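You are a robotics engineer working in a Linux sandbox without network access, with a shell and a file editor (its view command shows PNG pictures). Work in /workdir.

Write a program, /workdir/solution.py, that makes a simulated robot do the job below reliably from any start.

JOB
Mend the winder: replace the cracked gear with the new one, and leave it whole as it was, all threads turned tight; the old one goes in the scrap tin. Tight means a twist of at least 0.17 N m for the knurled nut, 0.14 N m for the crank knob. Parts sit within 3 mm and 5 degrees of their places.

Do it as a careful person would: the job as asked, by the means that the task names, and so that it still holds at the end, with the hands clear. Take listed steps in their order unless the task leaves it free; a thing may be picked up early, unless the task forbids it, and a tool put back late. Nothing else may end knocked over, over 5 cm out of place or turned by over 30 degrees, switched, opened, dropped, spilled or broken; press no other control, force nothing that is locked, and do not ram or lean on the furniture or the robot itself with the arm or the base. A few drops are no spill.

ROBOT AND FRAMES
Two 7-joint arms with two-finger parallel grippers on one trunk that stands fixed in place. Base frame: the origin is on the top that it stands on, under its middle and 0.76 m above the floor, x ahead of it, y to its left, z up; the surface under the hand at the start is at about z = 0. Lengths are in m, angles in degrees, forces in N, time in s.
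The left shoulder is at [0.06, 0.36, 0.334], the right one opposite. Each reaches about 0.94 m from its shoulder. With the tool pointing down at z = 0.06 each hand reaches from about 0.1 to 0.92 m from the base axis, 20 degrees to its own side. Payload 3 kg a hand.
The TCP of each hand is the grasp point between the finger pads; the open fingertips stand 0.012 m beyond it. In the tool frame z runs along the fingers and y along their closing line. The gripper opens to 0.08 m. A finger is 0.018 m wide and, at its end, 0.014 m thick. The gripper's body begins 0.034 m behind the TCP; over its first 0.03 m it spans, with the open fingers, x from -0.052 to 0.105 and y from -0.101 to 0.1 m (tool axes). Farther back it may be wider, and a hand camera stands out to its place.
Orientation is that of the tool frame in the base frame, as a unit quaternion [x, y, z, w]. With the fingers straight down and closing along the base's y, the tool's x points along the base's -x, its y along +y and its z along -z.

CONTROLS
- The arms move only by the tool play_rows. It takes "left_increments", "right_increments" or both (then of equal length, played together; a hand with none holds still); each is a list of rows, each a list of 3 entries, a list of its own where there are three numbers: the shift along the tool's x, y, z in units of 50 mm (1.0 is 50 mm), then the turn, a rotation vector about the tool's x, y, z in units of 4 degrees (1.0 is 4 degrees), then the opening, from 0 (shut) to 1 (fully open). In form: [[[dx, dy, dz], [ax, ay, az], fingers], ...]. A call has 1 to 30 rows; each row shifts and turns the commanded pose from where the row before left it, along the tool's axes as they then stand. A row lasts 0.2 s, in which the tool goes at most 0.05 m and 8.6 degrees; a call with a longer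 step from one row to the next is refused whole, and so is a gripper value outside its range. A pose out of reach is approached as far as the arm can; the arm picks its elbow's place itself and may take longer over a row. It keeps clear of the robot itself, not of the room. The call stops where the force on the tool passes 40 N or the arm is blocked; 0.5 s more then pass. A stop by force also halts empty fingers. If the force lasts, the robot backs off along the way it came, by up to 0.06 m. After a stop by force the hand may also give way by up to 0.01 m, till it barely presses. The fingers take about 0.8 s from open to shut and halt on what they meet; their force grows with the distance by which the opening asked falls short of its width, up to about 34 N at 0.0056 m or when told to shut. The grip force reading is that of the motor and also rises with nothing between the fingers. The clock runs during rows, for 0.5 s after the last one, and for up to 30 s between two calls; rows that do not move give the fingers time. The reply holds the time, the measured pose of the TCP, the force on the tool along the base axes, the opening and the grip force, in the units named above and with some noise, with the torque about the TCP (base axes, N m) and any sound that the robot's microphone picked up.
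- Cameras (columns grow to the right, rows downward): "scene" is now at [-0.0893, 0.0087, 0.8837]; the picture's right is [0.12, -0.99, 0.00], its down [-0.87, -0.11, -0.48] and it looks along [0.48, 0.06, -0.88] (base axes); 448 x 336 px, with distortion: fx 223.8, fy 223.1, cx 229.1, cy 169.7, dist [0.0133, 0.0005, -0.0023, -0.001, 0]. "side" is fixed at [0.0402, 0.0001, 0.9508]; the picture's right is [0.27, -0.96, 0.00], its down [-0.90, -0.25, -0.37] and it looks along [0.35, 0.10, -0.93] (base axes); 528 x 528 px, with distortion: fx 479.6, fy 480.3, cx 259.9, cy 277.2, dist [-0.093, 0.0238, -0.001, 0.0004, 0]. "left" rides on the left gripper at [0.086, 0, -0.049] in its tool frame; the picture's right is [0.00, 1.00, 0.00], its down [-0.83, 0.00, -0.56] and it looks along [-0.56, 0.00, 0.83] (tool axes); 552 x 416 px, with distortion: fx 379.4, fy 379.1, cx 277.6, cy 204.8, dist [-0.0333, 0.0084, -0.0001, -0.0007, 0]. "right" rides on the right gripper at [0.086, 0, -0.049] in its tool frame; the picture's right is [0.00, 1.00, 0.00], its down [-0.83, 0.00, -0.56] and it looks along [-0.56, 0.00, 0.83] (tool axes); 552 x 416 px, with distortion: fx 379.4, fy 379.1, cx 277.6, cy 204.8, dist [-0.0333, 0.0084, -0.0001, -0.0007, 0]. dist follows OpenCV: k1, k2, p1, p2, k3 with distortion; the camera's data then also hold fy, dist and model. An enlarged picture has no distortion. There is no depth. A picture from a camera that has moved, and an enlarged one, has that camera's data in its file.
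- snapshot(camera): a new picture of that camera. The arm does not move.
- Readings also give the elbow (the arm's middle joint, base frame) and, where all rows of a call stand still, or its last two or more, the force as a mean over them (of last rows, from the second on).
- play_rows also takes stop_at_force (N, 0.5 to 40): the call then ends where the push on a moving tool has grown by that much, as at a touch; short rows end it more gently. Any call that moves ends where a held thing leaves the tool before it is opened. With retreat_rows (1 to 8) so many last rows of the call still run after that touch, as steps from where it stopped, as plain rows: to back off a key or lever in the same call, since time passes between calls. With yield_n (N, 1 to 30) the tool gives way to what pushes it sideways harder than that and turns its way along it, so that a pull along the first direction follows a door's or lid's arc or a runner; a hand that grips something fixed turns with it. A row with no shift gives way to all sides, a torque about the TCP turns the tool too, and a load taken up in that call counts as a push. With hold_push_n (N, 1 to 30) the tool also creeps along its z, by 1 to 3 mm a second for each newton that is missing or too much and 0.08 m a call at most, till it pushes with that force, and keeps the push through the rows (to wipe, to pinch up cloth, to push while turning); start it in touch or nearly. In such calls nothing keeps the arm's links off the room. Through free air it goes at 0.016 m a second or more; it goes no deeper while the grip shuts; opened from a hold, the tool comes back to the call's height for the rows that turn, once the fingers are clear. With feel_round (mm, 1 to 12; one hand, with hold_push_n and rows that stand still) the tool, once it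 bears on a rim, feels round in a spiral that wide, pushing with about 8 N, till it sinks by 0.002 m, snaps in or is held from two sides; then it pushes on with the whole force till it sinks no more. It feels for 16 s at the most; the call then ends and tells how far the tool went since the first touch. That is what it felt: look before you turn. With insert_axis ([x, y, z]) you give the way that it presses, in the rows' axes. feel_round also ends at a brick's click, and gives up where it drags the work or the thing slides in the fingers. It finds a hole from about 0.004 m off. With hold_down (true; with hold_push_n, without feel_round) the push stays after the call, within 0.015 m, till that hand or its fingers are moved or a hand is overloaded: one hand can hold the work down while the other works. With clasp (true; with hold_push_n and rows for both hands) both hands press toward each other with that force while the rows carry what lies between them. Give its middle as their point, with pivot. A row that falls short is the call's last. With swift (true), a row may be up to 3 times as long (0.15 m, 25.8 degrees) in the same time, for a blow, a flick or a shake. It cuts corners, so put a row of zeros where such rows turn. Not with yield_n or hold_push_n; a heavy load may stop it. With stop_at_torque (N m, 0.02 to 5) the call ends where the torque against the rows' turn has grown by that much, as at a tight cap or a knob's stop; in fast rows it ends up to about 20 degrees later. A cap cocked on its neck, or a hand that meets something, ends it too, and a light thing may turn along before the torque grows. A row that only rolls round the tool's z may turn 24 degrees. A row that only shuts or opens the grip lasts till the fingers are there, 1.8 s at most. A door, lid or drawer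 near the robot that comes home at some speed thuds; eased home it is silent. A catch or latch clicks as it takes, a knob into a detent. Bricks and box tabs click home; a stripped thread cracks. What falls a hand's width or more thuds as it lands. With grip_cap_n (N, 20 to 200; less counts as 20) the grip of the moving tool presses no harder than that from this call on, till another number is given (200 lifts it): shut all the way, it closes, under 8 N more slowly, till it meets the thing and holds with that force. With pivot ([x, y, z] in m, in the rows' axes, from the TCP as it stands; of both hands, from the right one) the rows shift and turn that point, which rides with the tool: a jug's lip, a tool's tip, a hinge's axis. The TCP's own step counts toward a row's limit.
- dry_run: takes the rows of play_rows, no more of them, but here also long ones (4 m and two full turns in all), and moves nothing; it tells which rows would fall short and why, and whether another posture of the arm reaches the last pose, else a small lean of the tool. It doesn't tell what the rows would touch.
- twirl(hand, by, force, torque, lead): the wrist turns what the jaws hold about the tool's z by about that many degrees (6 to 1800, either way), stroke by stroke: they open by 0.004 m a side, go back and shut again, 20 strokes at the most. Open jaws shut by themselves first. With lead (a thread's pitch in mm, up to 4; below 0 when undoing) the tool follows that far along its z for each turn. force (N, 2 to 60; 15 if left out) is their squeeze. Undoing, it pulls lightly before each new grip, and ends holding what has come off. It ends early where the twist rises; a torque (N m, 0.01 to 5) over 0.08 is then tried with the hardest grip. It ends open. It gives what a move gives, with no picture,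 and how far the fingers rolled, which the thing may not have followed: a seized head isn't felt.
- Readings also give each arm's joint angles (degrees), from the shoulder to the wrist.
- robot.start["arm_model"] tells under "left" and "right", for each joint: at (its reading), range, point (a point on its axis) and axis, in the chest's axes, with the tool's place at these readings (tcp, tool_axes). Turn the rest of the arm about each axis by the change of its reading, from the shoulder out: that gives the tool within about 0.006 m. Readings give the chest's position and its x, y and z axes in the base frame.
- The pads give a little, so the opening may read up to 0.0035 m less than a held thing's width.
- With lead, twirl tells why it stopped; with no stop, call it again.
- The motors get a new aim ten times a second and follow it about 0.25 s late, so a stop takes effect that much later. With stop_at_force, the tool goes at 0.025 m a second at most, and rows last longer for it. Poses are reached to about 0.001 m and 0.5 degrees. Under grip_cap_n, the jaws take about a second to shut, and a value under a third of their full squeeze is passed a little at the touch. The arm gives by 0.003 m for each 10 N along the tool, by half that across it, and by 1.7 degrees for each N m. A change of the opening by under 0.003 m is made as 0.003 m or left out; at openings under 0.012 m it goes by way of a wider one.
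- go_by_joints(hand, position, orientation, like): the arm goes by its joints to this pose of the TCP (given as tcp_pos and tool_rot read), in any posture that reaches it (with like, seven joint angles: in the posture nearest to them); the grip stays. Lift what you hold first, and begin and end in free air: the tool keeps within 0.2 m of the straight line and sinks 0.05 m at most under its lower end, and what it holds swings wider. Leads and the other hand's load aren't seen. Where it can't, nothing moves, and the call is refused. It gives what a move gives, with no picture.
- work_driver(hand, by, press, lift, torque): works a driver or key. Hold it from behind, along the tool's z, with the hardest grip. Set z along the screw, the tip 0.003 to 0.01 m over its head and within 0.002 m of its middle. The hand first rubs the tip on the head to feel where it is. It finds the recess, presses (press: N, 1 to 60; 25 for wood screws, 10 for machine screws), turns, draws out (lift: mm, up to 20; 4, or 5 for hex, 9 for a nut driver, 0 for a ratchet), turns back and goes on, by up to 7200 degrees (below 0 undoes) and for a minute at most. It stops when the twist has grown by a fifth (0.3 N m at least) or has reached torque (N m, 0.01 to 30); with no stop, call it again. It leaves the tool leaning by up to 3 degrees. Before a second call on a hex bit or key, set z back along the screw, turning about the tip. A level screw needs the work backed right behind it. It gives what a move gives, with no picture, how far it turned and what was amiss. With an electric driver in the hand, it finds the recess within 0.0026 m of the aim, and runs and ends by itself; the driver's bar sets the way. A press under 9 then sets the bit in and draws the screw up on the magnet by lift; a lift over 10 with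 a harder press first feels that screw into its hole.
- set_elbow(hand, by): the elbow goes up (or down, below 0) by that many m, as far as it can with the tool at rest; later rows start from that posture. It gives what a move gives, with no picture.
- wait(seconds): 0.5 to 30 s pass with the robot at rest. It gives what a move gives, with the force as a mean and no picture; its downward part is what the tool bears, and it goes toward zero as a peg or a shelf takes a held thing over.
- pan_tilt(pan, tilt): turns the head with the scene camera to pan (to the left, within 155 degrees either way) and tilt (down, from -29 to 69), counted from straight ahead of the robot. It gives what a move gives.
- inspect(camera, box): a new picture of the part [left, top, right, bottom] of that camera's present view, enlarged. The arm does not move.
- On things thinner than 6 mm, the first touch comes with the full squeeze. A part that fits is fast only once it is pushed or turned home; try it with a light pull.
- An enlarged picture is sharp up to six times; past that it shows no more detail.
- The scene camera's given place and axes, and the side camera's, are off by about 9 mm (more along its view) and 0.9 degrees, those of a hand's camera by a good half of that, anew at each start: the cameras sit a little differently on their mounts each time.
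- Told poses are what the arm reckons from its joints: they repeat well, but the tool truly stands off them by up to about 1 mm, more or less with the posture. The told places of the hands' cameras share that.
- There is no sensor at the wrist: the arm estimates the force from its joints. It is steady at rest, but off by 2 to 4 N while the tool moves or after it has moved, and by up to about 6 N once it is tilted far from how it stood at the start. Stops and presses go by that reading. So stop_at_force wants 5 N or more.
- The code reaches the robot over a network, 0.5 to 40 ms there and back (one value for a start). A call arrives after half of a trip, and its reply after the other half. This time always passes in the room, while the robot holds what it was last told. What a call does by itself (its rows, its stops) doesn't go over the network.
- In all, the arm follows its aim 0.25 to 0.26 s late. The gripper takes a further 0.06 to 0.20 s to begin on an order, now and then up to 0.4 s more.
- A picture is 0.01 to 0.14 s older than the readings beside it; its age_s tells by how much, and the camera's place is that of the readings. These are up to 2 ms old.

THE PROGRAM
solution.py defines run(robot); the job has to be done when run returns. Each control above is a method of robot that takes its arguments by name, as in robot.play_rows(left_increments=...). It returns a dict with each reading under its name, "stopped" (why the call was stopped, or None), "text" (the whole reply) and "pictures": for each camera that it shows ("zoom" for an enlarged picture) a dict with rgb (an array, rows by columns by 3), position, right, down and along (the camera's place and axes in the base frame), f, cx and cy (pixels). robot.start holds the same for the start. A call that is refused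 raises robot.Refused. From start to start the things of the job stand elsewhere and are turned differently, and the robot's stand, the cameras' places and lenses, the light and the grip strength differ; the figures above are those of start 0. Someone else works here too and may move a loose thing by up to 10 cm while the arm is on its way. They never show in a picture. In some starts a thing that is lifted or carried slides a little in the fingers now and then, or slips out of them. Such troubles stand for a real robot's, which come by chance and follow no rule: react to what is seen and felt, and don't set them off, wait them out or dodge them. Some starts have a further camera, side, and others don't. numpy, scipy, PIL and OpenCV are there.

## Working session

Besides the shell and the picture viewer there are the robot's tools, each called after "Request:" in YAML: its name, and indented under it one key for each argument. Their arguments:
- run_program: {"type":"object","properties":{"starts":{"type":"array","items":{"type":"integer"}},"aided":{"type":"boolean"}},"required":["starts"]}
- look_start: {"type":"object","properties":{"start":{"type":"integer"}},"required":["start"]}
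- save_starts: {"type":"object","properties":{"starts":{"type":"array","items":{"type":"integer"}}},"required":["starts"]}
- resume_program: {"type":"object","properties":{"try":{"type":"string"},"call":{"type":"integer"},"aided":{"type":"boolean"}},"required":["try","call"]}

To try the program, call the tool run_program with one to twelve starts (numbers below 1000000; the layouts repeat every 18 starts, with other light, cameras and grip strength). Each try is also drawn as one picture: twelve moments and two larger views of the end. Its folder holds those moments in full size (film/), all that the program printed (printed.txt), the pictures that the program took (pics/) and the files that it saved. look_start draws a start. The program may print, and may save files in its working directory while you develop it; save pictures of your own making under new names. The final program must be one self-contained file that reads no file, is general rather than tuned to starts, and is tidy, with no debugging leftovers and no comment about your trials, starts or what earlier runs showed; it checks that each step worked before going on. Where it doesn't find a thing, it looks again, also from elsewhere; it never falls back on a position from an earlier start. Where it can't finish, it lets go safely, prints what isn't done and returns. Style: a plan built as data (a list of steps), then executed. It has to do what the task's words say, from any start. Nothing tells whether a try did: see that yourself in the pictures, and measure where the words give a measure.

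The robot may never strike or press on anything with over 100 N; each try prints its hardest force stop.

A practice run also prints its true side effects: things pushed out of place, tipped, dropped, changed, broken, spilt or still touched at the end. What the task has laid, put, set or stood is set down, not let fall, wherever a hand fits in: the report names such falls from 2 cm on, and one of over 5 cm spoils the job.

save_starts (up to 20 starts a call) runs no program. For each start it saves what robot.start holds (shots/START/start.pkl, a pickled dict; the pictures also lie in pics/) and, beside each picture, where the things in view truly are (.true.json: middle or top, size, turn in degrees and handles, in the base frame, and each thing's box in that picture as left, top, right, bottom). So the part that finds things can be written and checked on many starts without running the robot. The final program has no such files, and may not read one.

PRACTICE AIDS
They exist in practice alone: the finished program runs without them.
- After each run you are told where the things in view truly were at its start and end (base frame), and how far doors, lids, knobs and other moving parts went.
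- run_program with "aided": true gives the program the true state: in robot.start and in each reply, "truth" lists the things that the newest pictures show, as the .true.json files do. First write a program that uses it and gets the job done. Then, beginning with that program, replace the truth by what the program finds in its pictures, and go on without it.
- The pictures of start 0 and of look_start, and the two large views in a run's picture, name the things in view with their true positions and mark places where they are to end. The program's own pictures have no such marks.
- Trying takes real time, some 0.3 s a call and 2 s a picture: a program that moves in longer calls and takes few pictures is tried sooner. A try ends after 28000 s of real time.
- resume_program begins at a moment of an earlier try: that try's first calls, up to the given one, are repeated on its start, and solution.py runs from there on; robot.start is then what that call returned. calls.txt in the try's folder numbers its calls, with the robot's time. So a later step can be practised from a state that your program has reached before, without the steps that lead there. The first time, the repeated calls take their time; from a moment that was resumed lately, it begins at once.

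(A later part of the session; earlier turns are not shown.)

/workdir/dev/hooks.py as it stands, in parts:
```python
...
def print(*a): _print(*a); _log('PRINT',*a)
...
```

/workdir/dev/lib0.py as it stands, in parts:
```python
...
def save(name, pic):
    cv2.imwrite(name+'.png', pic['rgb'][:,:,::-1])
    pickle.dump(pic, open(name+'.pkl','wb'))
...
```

Request:
run_program:
  starts: [400,401,402,403,404,405,406,407,408,409,410,411]

```text
start 400: the program ran to its end; ended at 993 s after 495 calls; force stops 0; side effects: none; picture: runs/048_start400/film.png
truly, at the start (base frame, m): large gear middle [0.305, 0.13, 0.047], turned -90.0 degrees; new gear middle [0.245, -0.07, 0.018], turned -90.0 degrees; bridge plate middle [0.305, 0.18, 0.051], turned -90.0 degrees; crank middle [0.305, 0.105, 0.081], turned -90.0 degrees; winding cone middle [0.305, 0.244, 0.105], turned -90.0 degrees; knurled nut middle [0.305, 0.312, 0.062], turned -90.0 degrees; knurled nut middle [0.305, 0.048, 0.062], turned -90.0 degrees; crank knob middle [0.305, 0.13, 0.08], turned -90.0 degrees; cracked gear middle [0.305, 0.201, 0.034], turned -90.0 degrees; scrap tin top [0.395, -0.095, 0.012], turned -90.0 degrees; clip jaw middle [0.788, 0.113, 0.346], turned to 1.9 degrees (shut -18.0, open 28.0); bottle cap middle [0.609, 0.555, 0.185], turned -78.0 degrees; aerial cable end middle [0.781, 0.217, 0.363]; adapter plug middle [0.777, -0.175, 0.279], turned -90.0 degrees; water bottle middle [0.609, 0.555, 0.094], turned -78.0 degrees; adapter cord middle [0.779, -0.171, 0.23]
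truly, at the end (base frame, m): large gear middle [0.304, 0.13, 0.047], turned -88.0 degrees; small gear middle [0.305, 0.244, 0.047], turned -90.0 degrees; new gear middle [0.305, 0.201, 0.034], turned -91.0 degrees; bridge plate middle [0.305, 0.18, 0.051], turned -90.0 degrees; crank middle [0.306, 0.105, 0.081], turned -88.0 degrees; winding cone middle [0.305, 0.244, 0.105], turned -90.0 degrees; knurled nut middle [0.306, 0.311, 0.062], turned -71.0 degrees; knurled nut middle [0.304, 0.047, 0.062], turned 122.0 degrees; crank knob middle [0.305, 0.129, 0.08], turned 147.0 degrees; cracked gear middle [0.395, -0.095, 0.022], turned -90.0 degrees; scrap tin top [0.395, -0.095, 0.012], turned -90.0 degrees; winder base middle [0.305, 0.179, 0.068], turned -90.0 degrees; work board middle [0.325, 0.18, 0.004], turned -90.0 degrees; scrap tin middle [0.395, -0.095, 0.019], turned -90.0 degrees; bottle cap middle [0.609, 0.555, 0.185], turned -78.0 degrees; winder leaflet middle [0.607, 0.151, 0.133], turned -91.0 degrees
truly, parts that move: clip jaw turns from -18 (shut) to 28 (open) degrees: 1.9 at the start, 1.9 to 1.9 on the way, 1.9 at the end; adapter switch slides from 0 (shut) to 2 (open) mm: -0 at the start, -0 to -0 on the way, -0 at the end
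the left nut holds a twist of 0.38 N m
the right nut holds a twist of 0.33 N m
the knob holds a twist of 0.21 N m
the winder is mended

start 401: the program ran to its end; ended at 1128 s after 557 calls; force stops 0; side effects: none; picture: runs/048_start401/film.png
truly, at the start (base frame, m): large gear middle [0.355, 0.08, 0.047], turned -90.0 degrees; new gear middle [0.295, -0.12, 0.018], turned -90.0 degrees; bridge plate middle [0.355, 0.13, 0.051], turned -90.0 degrees; crank middle [0.355, 0.055, 0.081], turned -90.0 degrees; winding cone middle [0.355, 0.194, 0.105], turned -90.0 degrees; knurled nut middle [0.355, 0.262, 0.062], turned -90.0 degrees; knurled nut middle [0.355, -0.002, 0.062], turned -90.0 degrees; crank knob middle [0.355, 0.08, 0.08], turned -90.0 degrees; cracked gear middle [0.355, 0.151, 0.034], turned -90.0 degrees; scrap tin top [0.445, -0.145, 0.012], turned -90.0 degrees; string loop middle [0.848, -0.067, 0.439]; wide cable plug middle [0.777, -0.208, 0.124], turned -90.0 degrees; scrap tin middle [0.445, -0.145, 0.019], turned -90.0 degrees; adapter switch middle [0.821, -0.202, 0.16], slid to -0.0 (shut 0.0, open 0.002); clip jaw middle [0.838, 0.063, 0.346], turned to 1.9 degrees (shut -18.0, open 28.0); winder leaflet middle [0.666, 0.091, 0.133], turned -89.0 degrees
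truly, at the end (base frame, m): large gear middle [0.355, 0.08, 0.047], turned -89.0 degrees; small gear middle [0.356, 0.194, 0.047], turned -91.0 degrees; new gear middle [0.355, 0.152, 0.034], turned -90.0 degrees; bridge plate middle [0.356, 0.131, 0.051], turned -90.0 degrees; crank middle [0.356, 0.056, 0.081], turned -89.0 degrees; winding cone middle [0.356, 0.195, 0.105], turned -91.0 degrees; knurled nut middle [0.356, 0.262, 0.062], turned -67.0 degrees; knurled nut middle [0.355, -0.002, 0.062], turned -106.0 degrees; crank knob middle [0.355, 0.08, 0.08], turned 143.0 degrees; cracked gear middle [0.447, -0.144, 0.022], turned -90.0 degrees; scrap tin top [0.446, -0.145, 0.012], turned -90.0 degrees; winder base middle [0.356, 0.13, 0.068], turned -90.0 degrees; work board middle [0.376, 0.13, 0.004], turned -90.0 degrees; scrap tin middle [0.446, -0.145, 0.019], turned -90.0 degrees; winder leaflet middle [0.666, 0.091, 0.133], turned -89.0 degrees; bottle cap middle [0.659, 0.505, 0.185], turned -78.0 degrees
truly, parts that move: adapter switch slides from 0 (shut) to 2 (open) mm: -0 at the start, -0 to -0 on the way, -0 at the end; clip jaw turns from -18 (shut) to 28 (open) degrees: 1.9 at the start, 1.9 to 1.9 on the way, 1.9 at the end
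the left nut holds a twist of 0.23 N m
the right nut holds a twist of 0.27 N m
put on knob: the knob is not to be seen where it should be
the knob holds a twist of 0.23 N m
the winder is mended

start 402: the program ran to its end; ended at 983 s after 491 calls; force stops 0; side effects: none; picture: runs/048_start402/film.png
truly, at the start (base frame, m): large gear middle [0.355, 0.13, 0.047], turned -90.0 degrees; new gear middle [0.295, -0.07, 0.018], turned -90.0 degrees; bridge plate middle [0.355, 0.18, 0.051], turned -90.0 degrees; crank middle [0.355, 0.105, 0.081], turned -90.0 degrees; winding cone middle [0.355, 0.244, 0.105], turned -90.0 degrees; knurled nut middle [0.355, 0.312, 0.062], turned -90.0 degrees; knurled nut middle [0.355, 0.048, 0.062], turned -90.0 degrees; crank knob middle [0.355, 0.13, 0.08], turned -90.0 degrees; cracked gear middle [0.355, 0.201, 0.034], turned -90.0 degrees; scrap tin top [0.445, -0.095, 0.012], turned -90.0 degrees; bottle cap middle [0.659, 0.555, 0.185], turned -78.0 degrees; water bottle middle [0.659, 0.555, 0.094], turned -78.0 degrees; scrap tin middle [0.445, -0.095, 0.019], turned -90.0 degrees; winder leaflet middle [0.652, 0.148, 0.133], turned -89.0 degrees; crumpled tissue middle [0.618, 0.471, 0.008], its own corners [[0.61, 0.495, 0.0], [0.6, 0.459, 0.0], [0.625, 0.451, 0.0], [0.641, 0.487, 0.0]], 56% lying open; butterfly ornament middle [0.845, 0.403, 0.295], turned -90.0 degrees
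truly, at the end (base frame, m): large gear middle [0.354, 0.13, 0.047], turned -88.0 degrees; small gear middle [0.354, 0.244, 0.047], turned -90.0 degrees; new gear middle [0.354, 0.201, 0.034], turned -90.0 degrees; bridge plate middle [0.355, 0.181, 0.051], turned -90.0 degrees; crank middle [0.356, 0.106, 0.081], turned -88.0 degrees; winding cone middle [0.355, 0.244, 0.105], turned -90.0 degrees; knurled nut middle [0.354, 0.312, 0.062], turned -72.0 degrees; knurled nut middle [0.355, 0.048, 0.062], turned 130.0 degrees; crank knob middle [0.354, 0.13, 0.08], turned 140.0 degrees; cracked gear middle [0.445, -0.095, 0.022], turned -90.0 degrees; scrap tin top [0.445, -0.095, 0.012], turned -90.0 degrees; winder base middle [0.354, 0.18, 0.068], turned -90.0 degrees; work board middle [0.375, 0.18, 0.004], turned -90.0 degrees; scrap tin middle [0.445, -0.095, 0.019], turned -90.0 degrees; winder leaflet middle [0.652, 0.148, 0.133], turned -89.0 degrees; bottle cap middle [0.659, 0.555, 0.185], turned -78.0 degrees
truly, parts that move: clip jaw turns from -18 (shut) to 28 (open) degrees: 1.9 at the start, 1.9 to 1.9 on the way, 1.9 at the end
the left nut holds a twist of 0.30 N m
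the right nut holds a twist of 0.23 N m
the knob holds a twist of 0.34 N m
the winder is mended

start 403: the program ran to its end; ended at 1023 s after 508 calls; force stops 0; side effects: none; picture: runs/048_start403/film.png
truly, at the start (base frame, m): large gear middle [0.305, 0.08, 0.047], turned -90.0 degrees; new gear middle [0.168, -0.124, 0.018], turned 7.0 degrees; bridge plate middle [0.305, 0.13, 0.051], turned -90.0 degrees; crank middle [0.305, 0.055, 0.081], turned -90.0 degrees; winding cone middle [0.305, 0.194, 0.105], turned -90.0 degrees; knurled nut middle [0.305, 0.262, 0.062], turned -90.0 degrees; knurled nut middle [0.305, -0.002, 0.062], turned -90.0 degrees; crank knob middle [0.305, 0.08, 0.08], turned -90.0 degrees; cracked gear middle [0.305, 0.151, 0.034], turned -90.0 degrees; scrap tin top [0.395, -0.145, 0.012], turned -90.0 degrees; clip jaw middle [0.788, 0.063, 0.346], turned to 1.9 degrees (shut -18.0, open 28.0); bottle cap middle [0.609, 0.505, 0.185], turned -78.0 degrees; adapter cord middle [0.779, -0.221, 0.23]; winder leaflet middle [0.612, 0.1, 0.133], turned -88.0 degrees; wide cable plug middle [0.727, -0.208, 0.124], turned -90.0 degrees; adapter switch middle [0.771, -0.202, 0.16], slid to -0.0 (shut 0.0, open 0.002)
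truly, at the end (base frame, m): large gear middle [0.304, 0.08, 0.047], turned -88.0 degrees; small gear middle [0.305, 0.194, 0.047], turned -90.0 degrees; new gear middle [0.305, 0.151, 0.034], turned 13.0 degrees; bridge plate middle [0.304, 0.129, 0.051], turned -90.0 degrees; crank middle [0.305, 0.056, 0.081], turned -88.0 degrees; winding cone middle [0.305, 0.194, 0.105], turned -90.0 degrees; knurled nut middle [0.305, 0.262, 0.062], turned -79.0 degrees; knurled nut middle [0.304, -0.002, 0.062], turned 129.0 degrees; crank knob middle [0.305, 0.08, 0.08], turned 146.0 degrees; cracked gear middle [0.396, -0.145, 0.022], turned -90.0 degrees; scrap tin top [0.395, -0.145, 0.012], turned -90.0 degrees; winder base middle [0.305, 0.13, 0.068], turned -90.0 degrees; work board middle [0.325, 0.13, 0.004], turned -90.0 degrees; scrap tin middle [0.395, -0.145, 0.019], turned -90.0 degrees; bottle cap middle [0.609, 0.505, 0.185], turned -78.0 degrees; winder leaflet middle [0.612, 0.1, 0.133], turned -88.0 degrees
truly, parts that move: clip jaw turns from -18 (shut) to 28 (open) degrees: 1.9 at the start, 1.9 to 1.9 on the way, 1.9 at the end; adapter switch slides from 0 (shut) to 2 (open) mm: -0 at the start, -0 to -0 on the way, -0 at the end
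the left nut holds a twist of 0.25 N m
the right nut holds a twist of 0.24 N m
the knob holds a twist of 0.20 N m
the winder is mended

start 404: the program ran to its end; ended at 914 s after 469 calls; force stops 0; side effects: none; picture: runs/048_start404/film.png
truly, at the start (base frame, m): large gear middle [0.305, 0.08, 0.047], turned -90.0 degrees; new gear middle [0.245, -0.12, 0.018], turned -90.0 degrees; bridge plate middle [0.305, 0.13, 0.051], turned -90.0 degrees; crank middle [0.305, 0.055, 0.081], turned -90.0 degrees; winding cone middle [0.305, 0.194, 0.105], turned -90.0 degrees; knurled nut middle [0.305, 0.262, 0.062], turned -90.0 degrees; knurled nut middle [0.305, -0.002, 0.062], turned -90.0 degrees; crank knob middle [0.305, 0.08, 0.08], turned -90.0 degrees; cracked gear middle [0.305, 0.151, 0.034], turned -90.0 degrees; scrap tin top [0.395, -0.145, 0.012], turned -90.0 degrees; bottle cap middle [0.609, 0.505, 0.185], turned -78.0 degrees; water bottle middle [0.609, 0.505, 0.094], turned -78.0 degrees; butterfly ornament middle [0.795, 0.353, 0.295], turned -90.0 degrees; string loop middle [0.798, -0.068, 0.439]; adapter cord middle [0.779, -0.221, 0.23]; crumpled tissue middle [0.568, 0.421, 0.008], its own corners [[0.56, 0.445, 0.0], [0.55, 0.409, 0.0], [0.576, 0.401, 0.0], [0.591, 0.437, 0.0]], 56% lying open
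truly, at the end (base frame, m): large gear middle [0.306, 0.08, 0.047], turned -90.0 degrees; small gear middle [0.306, 0.194, 0.047], turned -90.0 degrees; new gear middle [0.306, 0.151, 0.034], turned -90.0 degrees; bridge plate middle [0.306, 0.13, 0.051], turned -90.0 degrees; crank middle [0.306, 0.056, 0.081], turned -89.0 degrees; winding cone middle [0.307, 0.194, 0.105], turned -90.0 degrees; knurled nut middle [0.306, 0.262, 0.062], turned -71.0 degrees; knurled nut middle [0.305, -0.002, 0.062], turned 127.0 degrees; crank knob middle [0.306, 0.08, 0.08], turned 141.0 degrees; cracked gear middle [0.396, -0.144, 0.022], turned -90.0 degrees; scrap tin top [0.395, -0.145, 0.012], turned -90.0 degrees; winder base middle [0.306, 0.13, 0.068], turned -90.0 degrees; work board middle [0.325, 0.13, 0.004], turned -90.0 degrees; sewing thread middle [0.172, -0.077, 0.001]; scrap tin middle [0.395, -0.145, 0.019], turned -90.0 degrees; winder leaflet middle [0.614, 0.081, 0.133], turned -91.0 degrees
truly, parts that move: clip jaw turns from -18 (shut) to 28 (open) degrees: 1.9 at the start, 1.9 to 1.9 on the way, 1.9 at the end; adapter switch slides from 0 (shut) to 2 (open) mm: -0 at the start, -0 to -0 on the way, -0 at the end
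the left nut holds a twist of 0.28 N m
the right nut holds a twist of 0.26 N m
the knob holds a twist of 0.23 N m
the winder is mended

start 405: the program ran to its end; ended at 977 s after 484 calls; force stops 0; side effects: none; picture: runs/048_start405/film.png
truly, at the start (base frame, m): large gear middle [0.355, 0.13, 0.047], turned -90.0 degrees; new gear middle [0.295, -0.07, 0.018], turned -90.0 degrees; bridge plate middle [0.355, 0.18, 0.051], turned -90.0 degrees; crank middle [0.355, 0.105, 0.081], turned -90.0 degrees; winding cone middle [0.355, 0.244, 0.105], turned -90.0 degrees; knurled nut middle [0.355, 0.312, 0.062], turned -90.0 degrees; knurled nut middle [0.355, 0.048, 0.062], turned -90.0 degrees; crank knob middle [0.355, 0.13, 0.08], turned -90.0 degrees; cracked gear middle [0.355, 0.201, 0.034], turned -90.0 degrees; scrap tin top [0.445, -0.095, 0.012], turned -90.0 degrees; bottle cap middle [0.659, 0.555, 0.185], turned -78.0 degrees; adapter plug middle [0.827, -0.175, 0.279], turned -90.0 degrees; adapter cord middle [0.829, -0.171, 0.23]; string loop middle [0.848, -0.017, 0.439]; wide cable plug middle [0.777, -0.158, 0.124], turned -90.0 degrees; water bottle middle [0.659, 0.555, 0.094], turned -78.0 degrees
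truly, at the end (base frame, m): large gear middle [0.355, 0.129, 0.047], turned -87.0 degrees; small gear middle [0.355, 0.243, 0.047], turned -90.0 degrees; new gear middle [0.355, 0.201, 0.034], turned -91.0 degrees; bridge plate middle [0.355, 0.179, 0.051], turned -90.0 degrees; crank middle [0.355, 0.105, 0.081], turned -88.0 degrees; winding cone middle [0.354, 0.243, 0.105], turned -90.0 degrees; knurled nut middle [0.355, 0.311, 0.062], turned -69.0 degrees; knurled nut middle [0.355, 0.047, 0.062], turned 121.0 degrees; crank knob middle [0.355, 0.129, 0.08], turned 132.0 degrees; cracked gear middle [0.446, -0.095, 0.022], turned -84.0 degrees; scrap tin top [0.445, -0.095, 0.012], turned -90.0 degrees; winder base middle [0.355, 0.179, 0.068], turned -90.0 degrees; work board middle [0.375, 0.18, 0.004], turned -90.0 degrees; scrap tin middle [0.445, -0.095, 0.019], turned -90.0 degrees; winder leaflet middle [0.654, 0.132, 0.133], turned -90.0 degrees; bottle cap middle [0.659, 0.555, 0.185], turned -78.0 degrees
truly, parts that move: adapter switch slides from 0 (shut) to 2 (open) mm: -0 at the start, -0 to -0 on the way, -0 at the end
the left nut holds a twist of 0.28 N m
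the right nut holds a twist of 0.24 N m
the knob holds a twist of 0.26 N m
the winder is mended

start 406: the program ran to its end; ended at 955 s after 481 calls; force stops 0; side effects: none; picture: runs/048_start406/film.png
truly, at the start (base frame, m): large gear middle [0.355, 0.13, 0.047], turned -90.0 degrees; new gear middle [0.295, -0.07, 0.018], turned -90.0 degrees; bridge plate middle [0.355, 0.18, 0.051], turned -90.0 degrees; crank middle [0.355, 0.105, 0.081], turned -90.0 degrees; winding cone middle [0.355, 0.244, 0.105], turned -90.0 degrees; knurled nut middle [0.355, 0.312, 0.062], turned -90.0 degrees; knurled nut middle [0.355, 0.048, 0.062], turned -90.0 degrees; crank knob middle [0.355, 0.13, 0.08], turned -90.0 degrees; cracked gear middle [0.355, 0.201, 0.034], turned -90.0 degrees; scrap tin top [0.445, -0.095, 0.012], turned -90.0 degrees; bottle cap middle [0.659, 0.555, 0.185], turned -78.0 degrees; water bottle middle [0.659, 0.555, 0.094], turned -78.0 degrees; scrap tin middle [0.445, -0.095, 0.019], turned -90.0 degrees; crumpled tissue middle [0.618, 0.471, 0.008], its own corners [[0.61, 0.495, 0.0], [0.6, 0.459, 0.0], [0.626, 0.451, 0.0], [0.641, 0.487, 0.0]], 56% lying open; clip jaw middle [0.838, 0.113, 0.346], turned to 1.9 degrees (shut -18.0, open 28.0); winder leaflet middle [0.666, 0.127, 0.133], turned -90.0 degrees
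truly, at the end (base frame, m): large gear middle [0.355, 0.128, 0.047], turned -89.0 degrees; small gear middle [0.355, 0.243, 0.047], turned -90.0 degrees; new gear middle [0.355, 0.2, 0.034], turned -90.0 degrees; bridge plate middle [0.355, 0.179, 0.051], turned -90.0 degrees; crank middle [0.356, 0.104, 0.081], turned -88.0 degrees; winding cone middle [0.355, 0.243, 0.105], turned -90.0 degrees; knurled nut middle [0.354, 0.311, 0.062], turned -71.0 degrees; knurled nut middle [0.355, 0.047, 0.062], turned -106.0 degrees; crank knob middle [0.355, 0.129, 0.08], turned 143.0 degrees; cracked gear middle [0.446, -0.094, 0.022], turned -89.0 degrees; scrap tin top [0.445, -0.095, 0.012], turned -90.0 degrees; winder base middle [0.355, 0.179, 0.068], turned -90.0 degrees; work board middle [0.375, 0.18, 0.004], turned -90.0 degrees; scrap tin middle [0.445, -0.095, 0.019], turned -90.0 degrees; winder leaflet middle [0.666, 0.127, 0.133], turned -90.0 degrees; bottle cap middle [0.659, 0.555, 0.185], turned -78.0 degrees
truly, parts that move: clip jaw turns from -18 (shut) to 28 (open) degrees: 1.9 at the start, 1.9 to 1.9 on the way, 1.9 at the end
the left nut holds a twist of 0.24 N m
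the right nut holds a twist of 0.27 N m
the knob holds a twist of 0.20 N m
the winder is mended

start 407: the program ran to its end; ended at 1056 s after 518 calls; force stops 0; side effects: none; picture: runs/048_start407/film.png
truly, at the start (base frame, m): large gear middle [0.305, 0.08, 0.047], turned -90.0 degrees; new gear middle [0.245, -0.12, 0.018], turned -90.0 degrees; bridge plate middle [0.305, 0.13, 0.051], turned -90.0 degrees; crank middle [0.305, 0.055, 0.081], turned -90.0 degrees; winding cone middle [0.305, 0.194, 0.105], turned -90.0 degrees; knurled nut middle [0.305, 0.262, 0.062], turned -90.0 degrees; knurled nut middle [0.305, -0.002, 0.062], turned -90.0 degrees; crank knob middle [0.305, 0.08, 0.08], turned -90.0 degrees; cracked gear middle [0.305, 0.151, 0.034], turned -90.0 degrees; scrap tin top [0.395, -0.145, 0.012], turned -90.0 degrees; adapter cord middle [0.779, -0.221, 0.23]; wide cable plug middle [0.727, -0.208, 0.124], turned -90.0 degrees; adapter switch middle [0.771, -0.202, 0.16], slid to -0.0 (shut 0.0, open 0.002); phone charger middle [0.76, -0.204, 0.126], turned -90.0 degrees; string loop middle [0.798, -0.067, 0.439]; bottle cap middle [0.609, 0.505, 0.185], turned -78.0 degrees
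truly, at the end (base frame, m): large gear middle [0.304, 0.079, 0.047], turned -88.0 degrees; small gear middle [0.304, 0.193, 0.047], turned -89.0 degrees; new gear middle [0.304, 0.149, 0.034], turned -91.0 degrees; bridge plate middle [0.304, 0.13, 0.051], turned -90.0 degrees; crank middle [0.305, 0.054, 0.081], turned -88.0 degrees; winding cone middle [0.304, 0.192, 0.105], turned -89.0 degrees; knurled nut middle [0.304, 0.261, 0.062], turned -72.0 degrees; knurled nut middle [0.305, -0.003, 0.062], turned 128.0 degrees; crank knob middle [0.305, 0.079, 0.08], turned 143.0 degrees; cracked gear middle [0.396, -0.145, 0.022], turned -90.0 degrees; scrap tin top [0.395, -0.145, 0.012], turned -90.0 degrees; winder base middle [0.304, 0.129, 0.068], turned -90.0 degrees; work board middle [0.325, 0.13, 0.004], turned -90.0 degrees; scrap tin middle [0.395, -0.145, 0.019], turned -90.0 degrees; bottle cap middle [0.609, 0.505, 0.185], turned -78.0 degrees; winder leaflet middle [0.615, 0.095, 0.133], turned -91.0 degrees
truly, parts that move: adapter switch slides from 0 (shut) to 2 (open) mm: -0 at the start, -0 to -0 on the way, -0 at the end
take off plate: the arm fell short
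the left nut holds a twist of 0.25 N m
the right nut holds a twist of 0.25 N m
the knob holds a twist of 0.27 N m
the winder is mended

start 408: the program ran to its end; ended at 998 s after 498 calls; force stops 0; side effects: none; picture: runs/048_start408/film.png
truly, at the start (base frame, m): large gear middle [0.355, 0.03, 0.047], turned -90.0 degrees; new gear middle [0.295, -0.17, 0.018], turned -90.0 degrees; bridge plate middle [0.355, 0.08, 0.051], turned -90.0 degrees; crank middle [0.355, 0.005, 0.081], turned -90.0 degrees; winding cone middle [0.355, 0.144, 0.105], turned -90.0 degrees; knurled nut middle [0.355, 0.212, 0.062], turned -90.0 degrees; knurled nut middle [0.355, -0.052, 0.062], turned -90.0 degrees; crank knob middle [0.355, 0.03, 0.08], turned -90.0 degrees; cracked gear middle [0.355, 0.101, 0.034], turned -90.0 degrees; scrap tin top [0.445, -0.195, 0.012], turned -90.0 degrees; bottle cap middle [0.659, 0.455, 0.185], turned -78.0 degrees; aerial cable end middle [0.831, 0.117, 0.363]; water bottle middle [0.659, 0.455, 0.094], turned -78.0 degrees; crumpled tissue middle [0.618, 0.371, 0.008], its own corners [[0.61, 0.395, 0.0], [0.6, 0.359, 0.0], [0.625, 0.351, 0.0], [0.641, 0.387, 0.0]], 56% lying open; winder leaflet middle [0.652, 0.028, 0.133], turned -89.0 degrees; clip jaw middle [0.838, 0.013, 0.346], turned to 1.9 degrees (shut -18.0, open 28.0)
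truly, at the end (base frame, m): large gear middle [0.354, 0.03, 0.047], turned -89.0 degrees; small gear middle [0.354, 0.143, 0.047], turned -90.0 degrees; new gear middle [0.354, 0.101, 0.034], turned -90.0 degrees; bridge plate middle [0.354, 0.079, 0.051], turned -90.0 degrees; crank middle [0.356, 0.006, 0.081], turned -87.0 degrees; winding cone middle [0.355, 0.144, 0.105], turned -90.0 degrees; knurled nut middle [0.354, 0.212, 0.062], turned -84.0 degrees; knurled nut middle [0.355, -0.052, 0.062], turned -96.0 degrees; crank knob middle [0.354, 0.03, 0.08], turned 138.0 degrees; cracked gear middle [0.446, -0.195, 0.022], turned -90.0 degrees; scrap tin top [0.445, -0.195, 0.012], turned -90.0 degrees; winder base middle [0.354, 0.08, 0.068], turned -90.0 degrees; work board middle [0.375, 0.08, 0.004], turned -90.0 degrees; scrap tin middle [0.445, -0.195, 0.019], turned -90.0 degrees; winder leaflet middle [0.652, 0.028, 0.133], turned -89.0 degrees; bottle cap middle [0.659, 0.455, 0.185], turned -78.0 degrees
truly, parts that move: clip jaw turns from -18 (shut) to 28 (open) degrees: 1.9 at the start, 1.9 to 1.9 on the way, 1.9 at the end
the left nut holds a twist of 0.30 N m
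the right nut holds a twist of 0.26 N m
the knob holds a twist of 0.26 N m
the winder is mended

start 409: the program ran to its end; ended at 1121 s after 565 calls; force stops 0; side effects: none; picture: runs/048_start409/film.png
truly, at the start (base frame, m): large gear middle [0.355, 0.03, 0.047], turned -90.0 degrees; new gear middle [0.295, -0.17, 0.018], turned -90.0 degrees; bridge plate middle [0.355, 0.08, 0.051], turned -90.0 degrees; crank middle [0.355, 0.005, 0.081], turned -90.0 degrees; winding cone middle [0.355, 0.144, 0.105], turned -90.0 degrees; knurled nut middle [0.355, 0.212, 0.062], turned -90.0 degrees; knurled nut middle [0.355, -0.052, 0.062], turned -90.0 degrees; crank knob middle [0.355, 0.03, 0.08], turned -90.0 degrees; cracked gear middle [0.355, 0.101, 0.034], turned -90.0 degrees; scrap tin top [0.445, -0.195, 0.012], turned -90.0 degrees; wide cable plug middle [0.777, -0.258, 0.124], turned -90.0 degrees; scrap tin middle [0.445, -0.195, 0.019], turned -90.0 degrees; aerial cable end middle [0.831, 0.117, 0.363]; adapter switch middle [0.821, -0.252, 0.16], slid to -0.0 (shut 0.0, open 0.002); phone charger middle [0.81, -0.254, 0.126], turned -90.0 degrees; insulated flask middle [0.628, -0.403, 0.061], turned -98.0 degrees
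truly, at the end (base frame, m): large gear middle [0.356, 0.031, 0.047], turned -90.0 degrees; small gear middle [0.355, 0.144, 0.047], turned -90.0 degrees; new gear middle [0.356, 0.102, 0.034], turned -90.0 degrees; bridge plate middle [0.356, 0.081, 0.051], turned -90.0 degrees; crank middle [0.356, 0.006, 0.081], turned -88.0 degrees; winding cone middle [0.355, 0.145, 0.105], turned -90.0 degrees; knurled nut middle [0.355, 0.212, 0.062], turned -78.0 degrees; knurled nut middle [0.356, -0.052, 0.062], turned 4.0 degrees; crank knob middle [0.356, 0.03, 0.08], turned -88.0 degrees; cracked gear middle [0.447, -0.194, 0.022], turned -89.0 degrees; scrap tin top [0.446, -0.195, 0.012], turned -90.0 degrees; winder base middle [0.356, 0.08, 0.068], turned -90.0 degrees; work board middle [0.376, 0.08, 0.004], turned -90.0 degrees; scrap tin middle [0.446, -0.195, 0.019], turned -90.0 degrees; winder leaflet middle [0.657, 0.056, 0.133], turned -90.0 degrees; bottle cap middle [0.659, 0.455, 0.185], turned -78.0 degrees
truly, parts that move: adapter switch slides from 0 (shut) to 2 (open) mm: -0 at the start, -0 to -0 on the way, -0 at the end
the left nut holds a twist of 0.29 N m
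put on right nut: the right nut is not to be seen where it should be
the right nut holds a twist of 0.25 N m
put on knob: the knob has slid in the fingers
the knob holds a twist of 0.21 N m
the winder is mended

start 410: the program ran to its end; ended at 1162 s after 551 calls; force stops 0; side effects: none; picture: runs/048_start410/film.png
truly, at the start (base frame, m): large gear middle [0.355, 0.03, 0.047], turned -90.0 degrees; new gear middle [0.217, -0.156, 0.018], turned 2.0 degrees; bridge plate middle [0.355, 0.08, 0.051], turned -90.0 degrees; crank middle [0.355, 0.005, 0.081], turned -90.0 degrees; winding cone middle [0.355, 0.144, 0.105], turned -90.0 degrees; knurled nut middle [0.355, 0.212, 0.062], turned -90.0 degrees; knurled nut middle [0.355, -0.052, 0.062], turned -90.0 degrees; crank knob middle [0.355, 0.03, 0.08], turned -90.0 degrees; cracked gear middle [0.355, 0.101, 0.034], turned -90.0 degrees; scrap tin top [0.445, -0.195, 0.012], turned -90.0 degrees; adapter plug middle [0.827, -0.275, 0.279], turned -90.0 degrees; adapter cord middle [0.829, -0.271, 0.23]; string loop middle [0.848, -0.118, 0.439]; adapter switch middle [0.821, -0.252, 0.16], slid to -0.0 (shut 0.0, open 0.002); wide cable plug middle [0.777, -0.258, 0.124], turned -90.0 degrees; bottle cap middle [0.659, 0.455, 0.185], turned -78.0 degrees
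truly, at the end (base frame, m): large gear middle [0.355, 0.029, 0.047], turned -89.0 degrees; small gear middle [0.356, 0.143, 0.047], turned -95.0 degrees; new gear middle [0.355, 0.1, 0.034], turned 13.0 degrees; bridge plate middle [0.356, 0.079, 0.051], turned -90.0 degrees; crank middle [0.356, 0.005, 0.081], turned -88.0 degrees; winding cone middle [0.356, 0.143, 0.105], turned -95.0 degrees; knurled nut middle [0.355, 0.211, 0.062], turned -73.0 degrees; knurled nut middle [0.356, -0.053, 0.062], turned 122.0 degrees; crank knob middle [0.356, 0.029, 0.08], turned -73.0 degrees; cracked gear middle [0.446, -0.196, 0.022], turned -84.0 degrees; scrap tin top [0.445, -0.195, 0.012], turned -90.0 degrees; winder base middle [0.356, 0.079, 0.068], turned -90.0 degrees; work board middle [0.376, 0.08, 0.004], turned -90.0 degrees; scrap tin middle [0.445, -0.195, 0.019], turned -90.0 degrees; winder leaflet middle [0.655, 0.048, 0.133], turned -90.0 degrees; bottle cap middle [0.659, 0.455, 0.185], turned -78.0 degrees
truly, parts that move: adapter switch slides from 0 (shut) to 2 (open) mm: -0 at the start, -0 to -0 on the way, -0 at the end
the left nut holds a twist of 0.23 N m
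the right nut holds a twist of 0.26 N m
put on crank: the crank is not to be seen where it should be
the knob holds a twist of 0.21 N m
the winder is mended

start 411: the program ran to its end; ended at 1087 s after 530 calls; force stops 0; side effects: none; picture: runs/048_start411/film.png
truly, at the start (base frame, m): large gear middle [0.355, 0.03, 0.047], turned -90.0 degrees; new gear middle [0.295, -0.17, 0.018], turned -90.0 degrees; bridge plate middle [0.355, 0.08, 0.051], turned -90.0 degrees; crank middle [0.355, 0.005, 0.081], turned -90.0 degrees; winding cone middle [0.355, 0.144, 0.105], turned -90.0 degrees; knurled nut middle [0.355, 0.212, 0.062], turned -90.0 degrees; knurled nut middle [0.355, -0.052, 0.062], turned -90.0 degrees; crank knob middle [0.355, 0.03, 0.08], turned -90.0 degrees; cracked gear middle [0.355, 0.101, 0.034], turned -90.0 degrees; scrap tin top [0.445, -0.195, 0.012], turned -90.0 degrees; aerial cable end middle [0.831, 0.117, 0.363]; butterfly ornament middle [0.845, 0.303, 0.295], turned -90.0 degrees; bottle cap middle [0.659, 0.455, 0.185], turned -78.0 degrees; scrap tin middle [0.445, -0.195, 0.019], turned -90.0 degrees; clip jaw middle [0.838, 0.013, 0.346], turned to 1.9 degrees (shut -18.0, open 28.0); charging cable middle [0.465, -0.409, 0.014]
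truly, at the end (base frame, m): large gear middle [0.354, 0.03, 0.047], turned -89.0 degrees; small gear middle [0.354, 0.144, 0.047], turned -90.0 degrees; new gear middle [0.354, 0.101, 0.034], turned -90.0 degrees; bridge plate middle [0.355, 0.08, 0.051], turned -90.0 degrees; crank middle [0.355, 0.006, 0.081], turned -87.0 degrees; winding cone middle [0.355, 0.144, 0.105], turned -90.0 degrees; knurled nut middle [0.354, 0.212, 0.062], turned -80.0 degrees; knurled nut middle [0.355, -0.052, 0.062], turned -108.0 degrees; crank knob middle [0.354, 0.03, 0.08], turned 135.0 degrees; cracked gear middle [0.447, -0.194, 0.022], turned -90.0 degrees; scrap tin top [0.445, -0.195, 0.012], turned -90.0 degrees; winder base middle [0.354, 0.08, 0.068], turned -90.0 degrees; work board middle [0.375, 0.08, 0.004], turned -90.0 degrees; scrap tin middle [0.445, -0.195, 0.019], turned -90.0 degrees; winder leaflet middle [0.652, -0.014, 0.133], turned -90.0 degrees; bottle cap middle [0.659, 0.455, 0.185], turned -78.0 degrees
truly, parts that move: clip jaw turns from -18 (shut) to 28 (open) degrees: 1.9 at the start, 1.9 to 1.9 on the way, 1.9 at the end
the left nut holds a twist of 0.29 N m
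the right nut holds a twist of 0.31 N m
the knob holds a twist of 0.20 N m
the winder is mended
```

```bash
cd /workdir; cmp solution.py dev/sol_final_c.py && cmp solution.py runs/048_start411/solution.py && echo same; python3 - <<'E'
from PIL import Image
import glob
fs=sorted(glob.glob('runs/048_start4*/film.png'))
W,H=480,330
out=Image.new('RGB',(W*3,H*4))
for i,f in enumerate(fs):
    im=Image.open(f).convert('RGB')
    w,h=im.size
    out.paste(im.crop((w//2+50,600,w-50,h)).resize((W,H)),((i%3)*W,(i//3)*H))
out.save('v/end048.png'); print(len(fs))
E
grep -n "#" solution.py | grep -iv "^[0-9]*:# ---" | cut -c1-150; grep -ci "start [0-9]\|trial run\|debug" solution.py
```

```text
same
12
292:STUD_V, CRANK_V, IDLER_V, CONE_V = 132, -50, 21, 64     # places along the winder
293:HANDLE = 0, -53.3, 36                                   # the thick of the crank's handle
314:SWEEP = [Solid((70, 100), (200, 100), core=(0, 2 * STUD_V))]       # the room that the hand needs over the winder
349:    seat: tuple = None          # where it sits on the winder: mm along it, and above its foot
350:    bearer: str = None          # what it sits on there
351:    entry: float = 0.0          # how far it goes down on the bearer, in mm
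352:    turn: float = 0.0           # how it is turned on the bearer
353:    period: float = 360.0       # the turn after which it fits again
354:    doubt: float = 0.0          # the turn within which it may have to be felt for
357:    spot: tuple = None          # where it waits: mm across and along the winder, and the hand's yaw
358:    wobble: float = 0.1         # how far it may lean where it stands
359:    soft: bool = False          # its edges are rounded and faint
360:    two_faced: bool = False     # it looks the same upside down
361:    rests: tuple = (0,)         # the angles by which it may lie tipped about its y axis
362:    props: tuple = (0,)         # and those by which one of its ends may be propped up
364:    tints: list = ()            # the colours in which it has been seen
365:    mounted: bool = True        # it is on the winder
366:    upset: bool = False         # it is astray, and may lie in any way, at any height
367:    misses: tuple = ()          # the stances in which the hand has failed to take it
368:    missing: bool = False       # it has to be looked for
409:SPANS = 1.5, 1.0, 0.6, 0.4      # how far a fit reaches for edges, round by round, in mm
753:PINCH = 0.007                                 # parts are pinched this far beyond the TCP
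754:FINGERTIP = 0.005                             # and the fingers end this far beyond that
755:BRISK, LADEN, GENTLE, CREEP = 0.024, 0.014, 0.005, 0.002    # m a row
756:SWING, SPIN = 7.5, 23.0                       # degrees a row
757:YAWS = -40, 255                               # what the wrist allows
758:TILTS = -28, 50                               # what the hand allows, close to the mat
760:CRAMPED, STRETCHED = 0.3, 0.8                 # how near to the shoulder, and how far from it, the wrist works well
838:            shift = np.round(shift, 4)        # the arm takes its steps in tenths of a millimetre
892:OVERHANG = 0.01     # a thing whose middle lies this far beyond the mat's edge still rests on the mat
893:UPRIGHT = 6         # a thing that leans less than this stands
903:        self.shunned = []       # a scene of the spaces in which no part is to be left
993:HOVER = 0.06        # the hand looks at a part from this far above its grasp
994:SLACK = 0.011       # and comes at it this much wider than the part
995:PROMISING = 0.15    # the merit of a rough pose that is worth a closer look
996:GLIMPSED = 0.3      # the support with which the winder as a whole counts as seen
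997:RECOGNISED = 0.42   # that for a single thing where it is expected
998:MADE_OUT = 0.56     # that for a part that may lie in any way
999:CERTAIN = 0.75      # and that which leaves no room for a look-alike
1025:        self.sag = 0.0      # how much lower than noted the held part may hang
1242:SAG = 0.03          # a part can slide this far without leaving the fingers
1243:TOPPLING = 15       # a part that is let go leaning tends to fall further, as if it leant this much more
1636:REGRIP = 0.009      # the fingers open by this much between two strokes
1637:SPINNING = 0.08     # a part that resists with less twist (N m) than this is not down yet
1641:# The calibration's stances, in the winder's frame: far ones first, then near the right nut.
1870:        twist = sorted(twists)[-2]        # the highest that two strokes bear out
0
```

View /workdir/runs/048_start409/film.png

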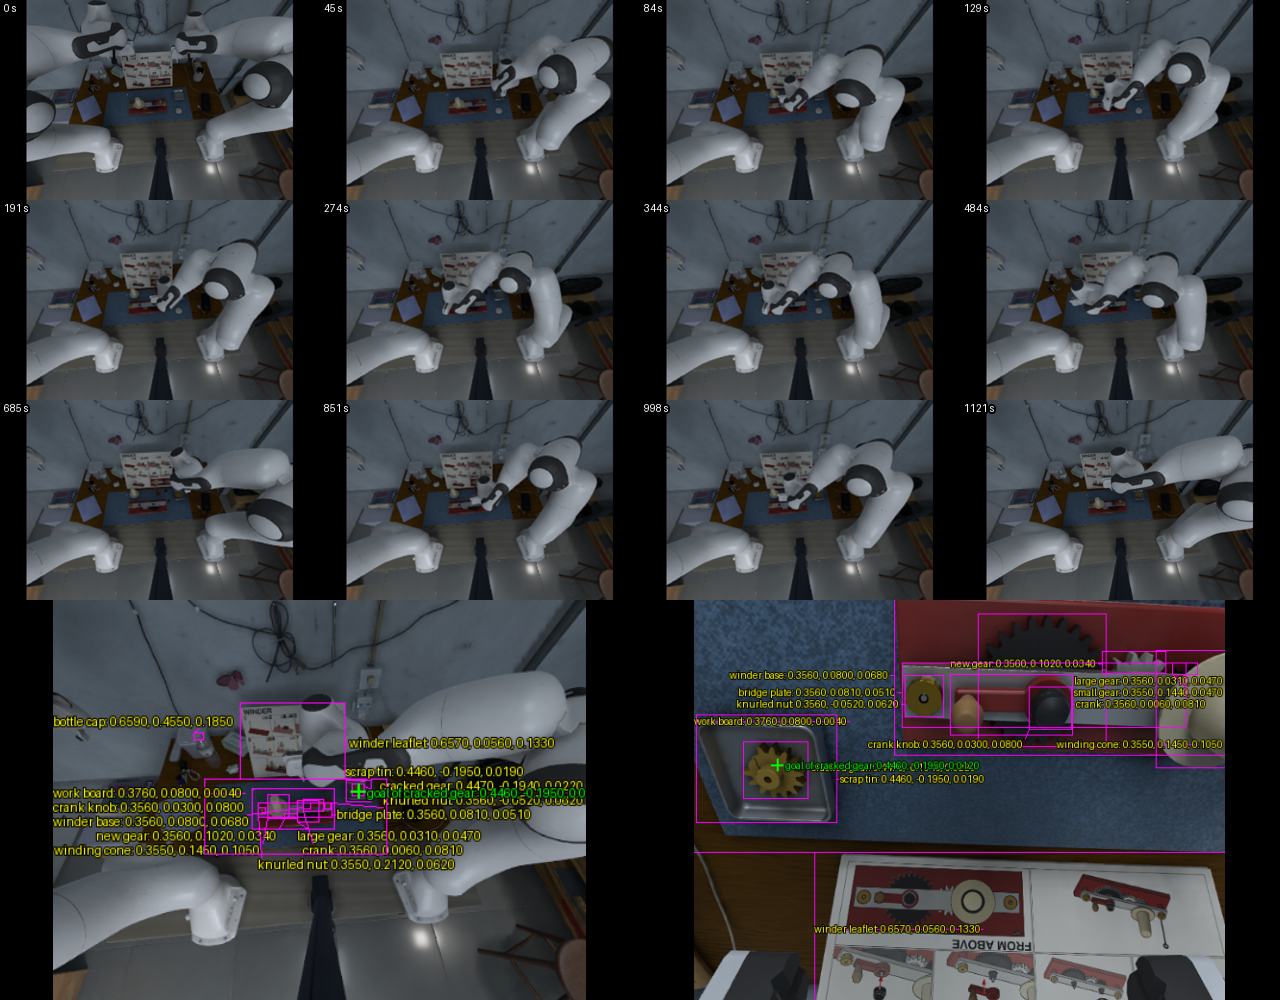

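View /workdir/v/end048.png

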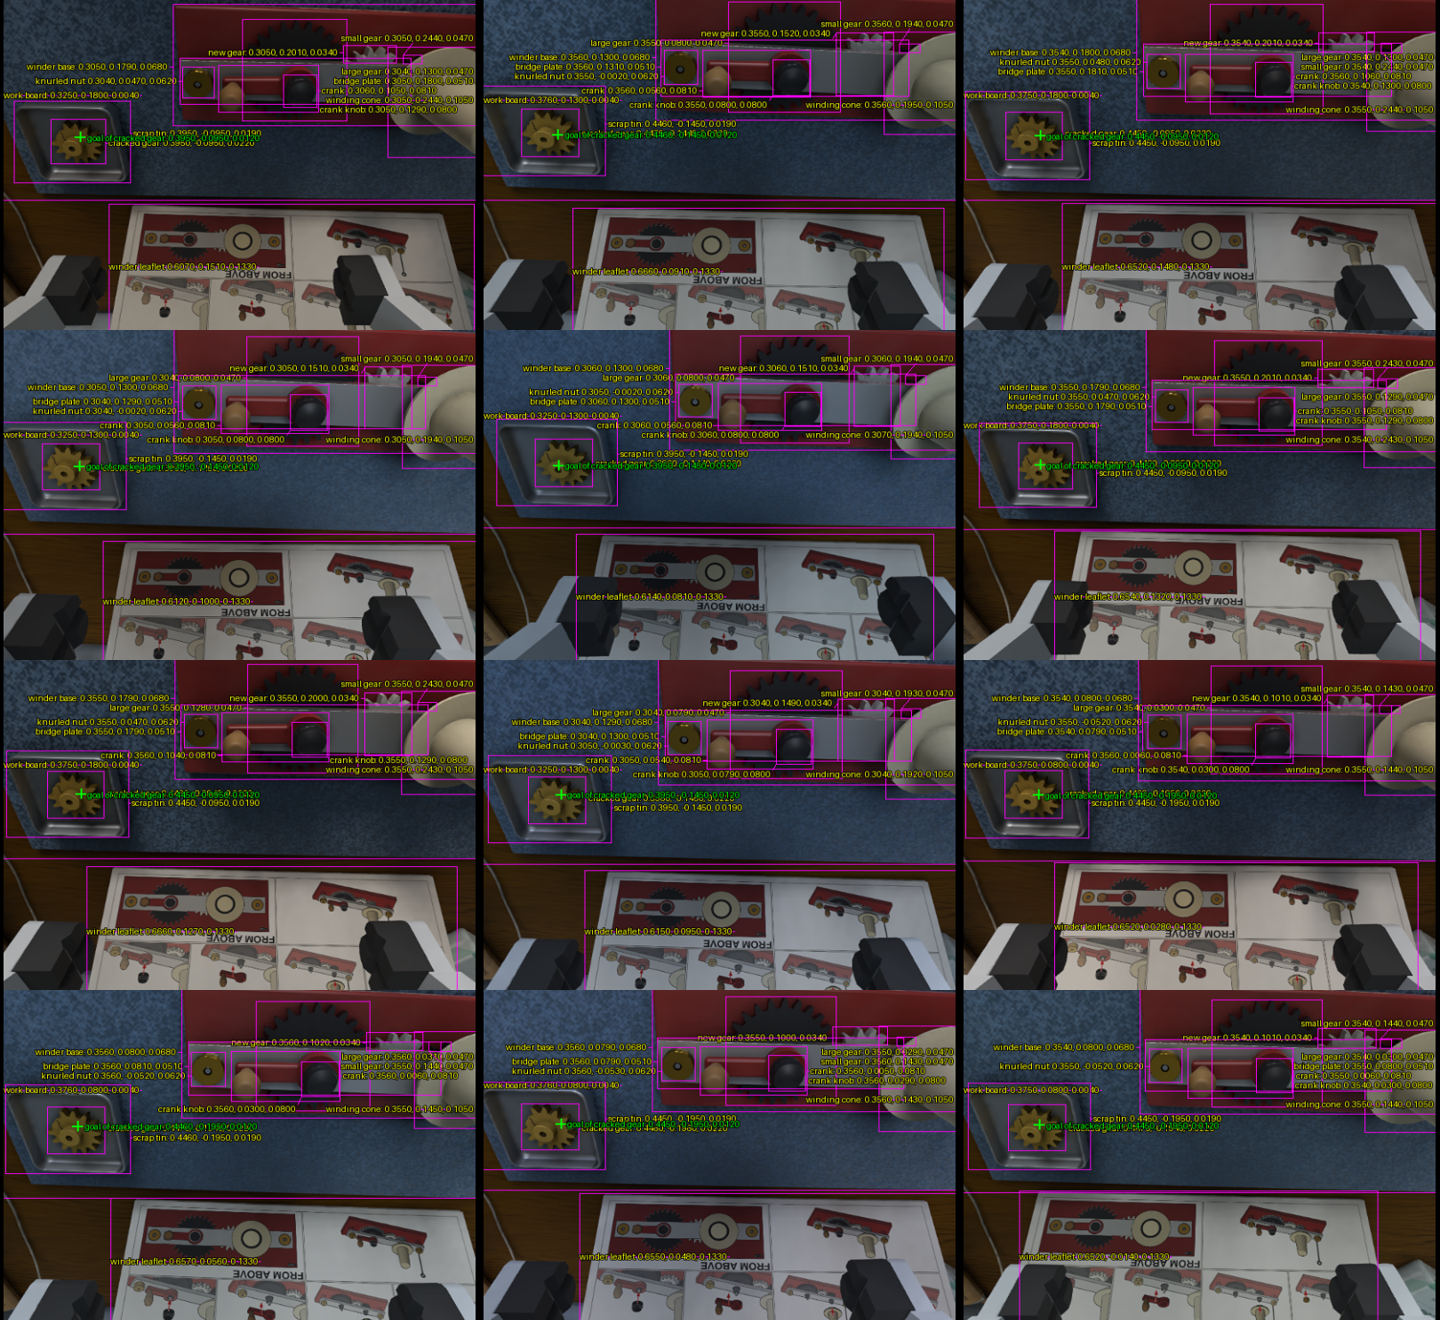

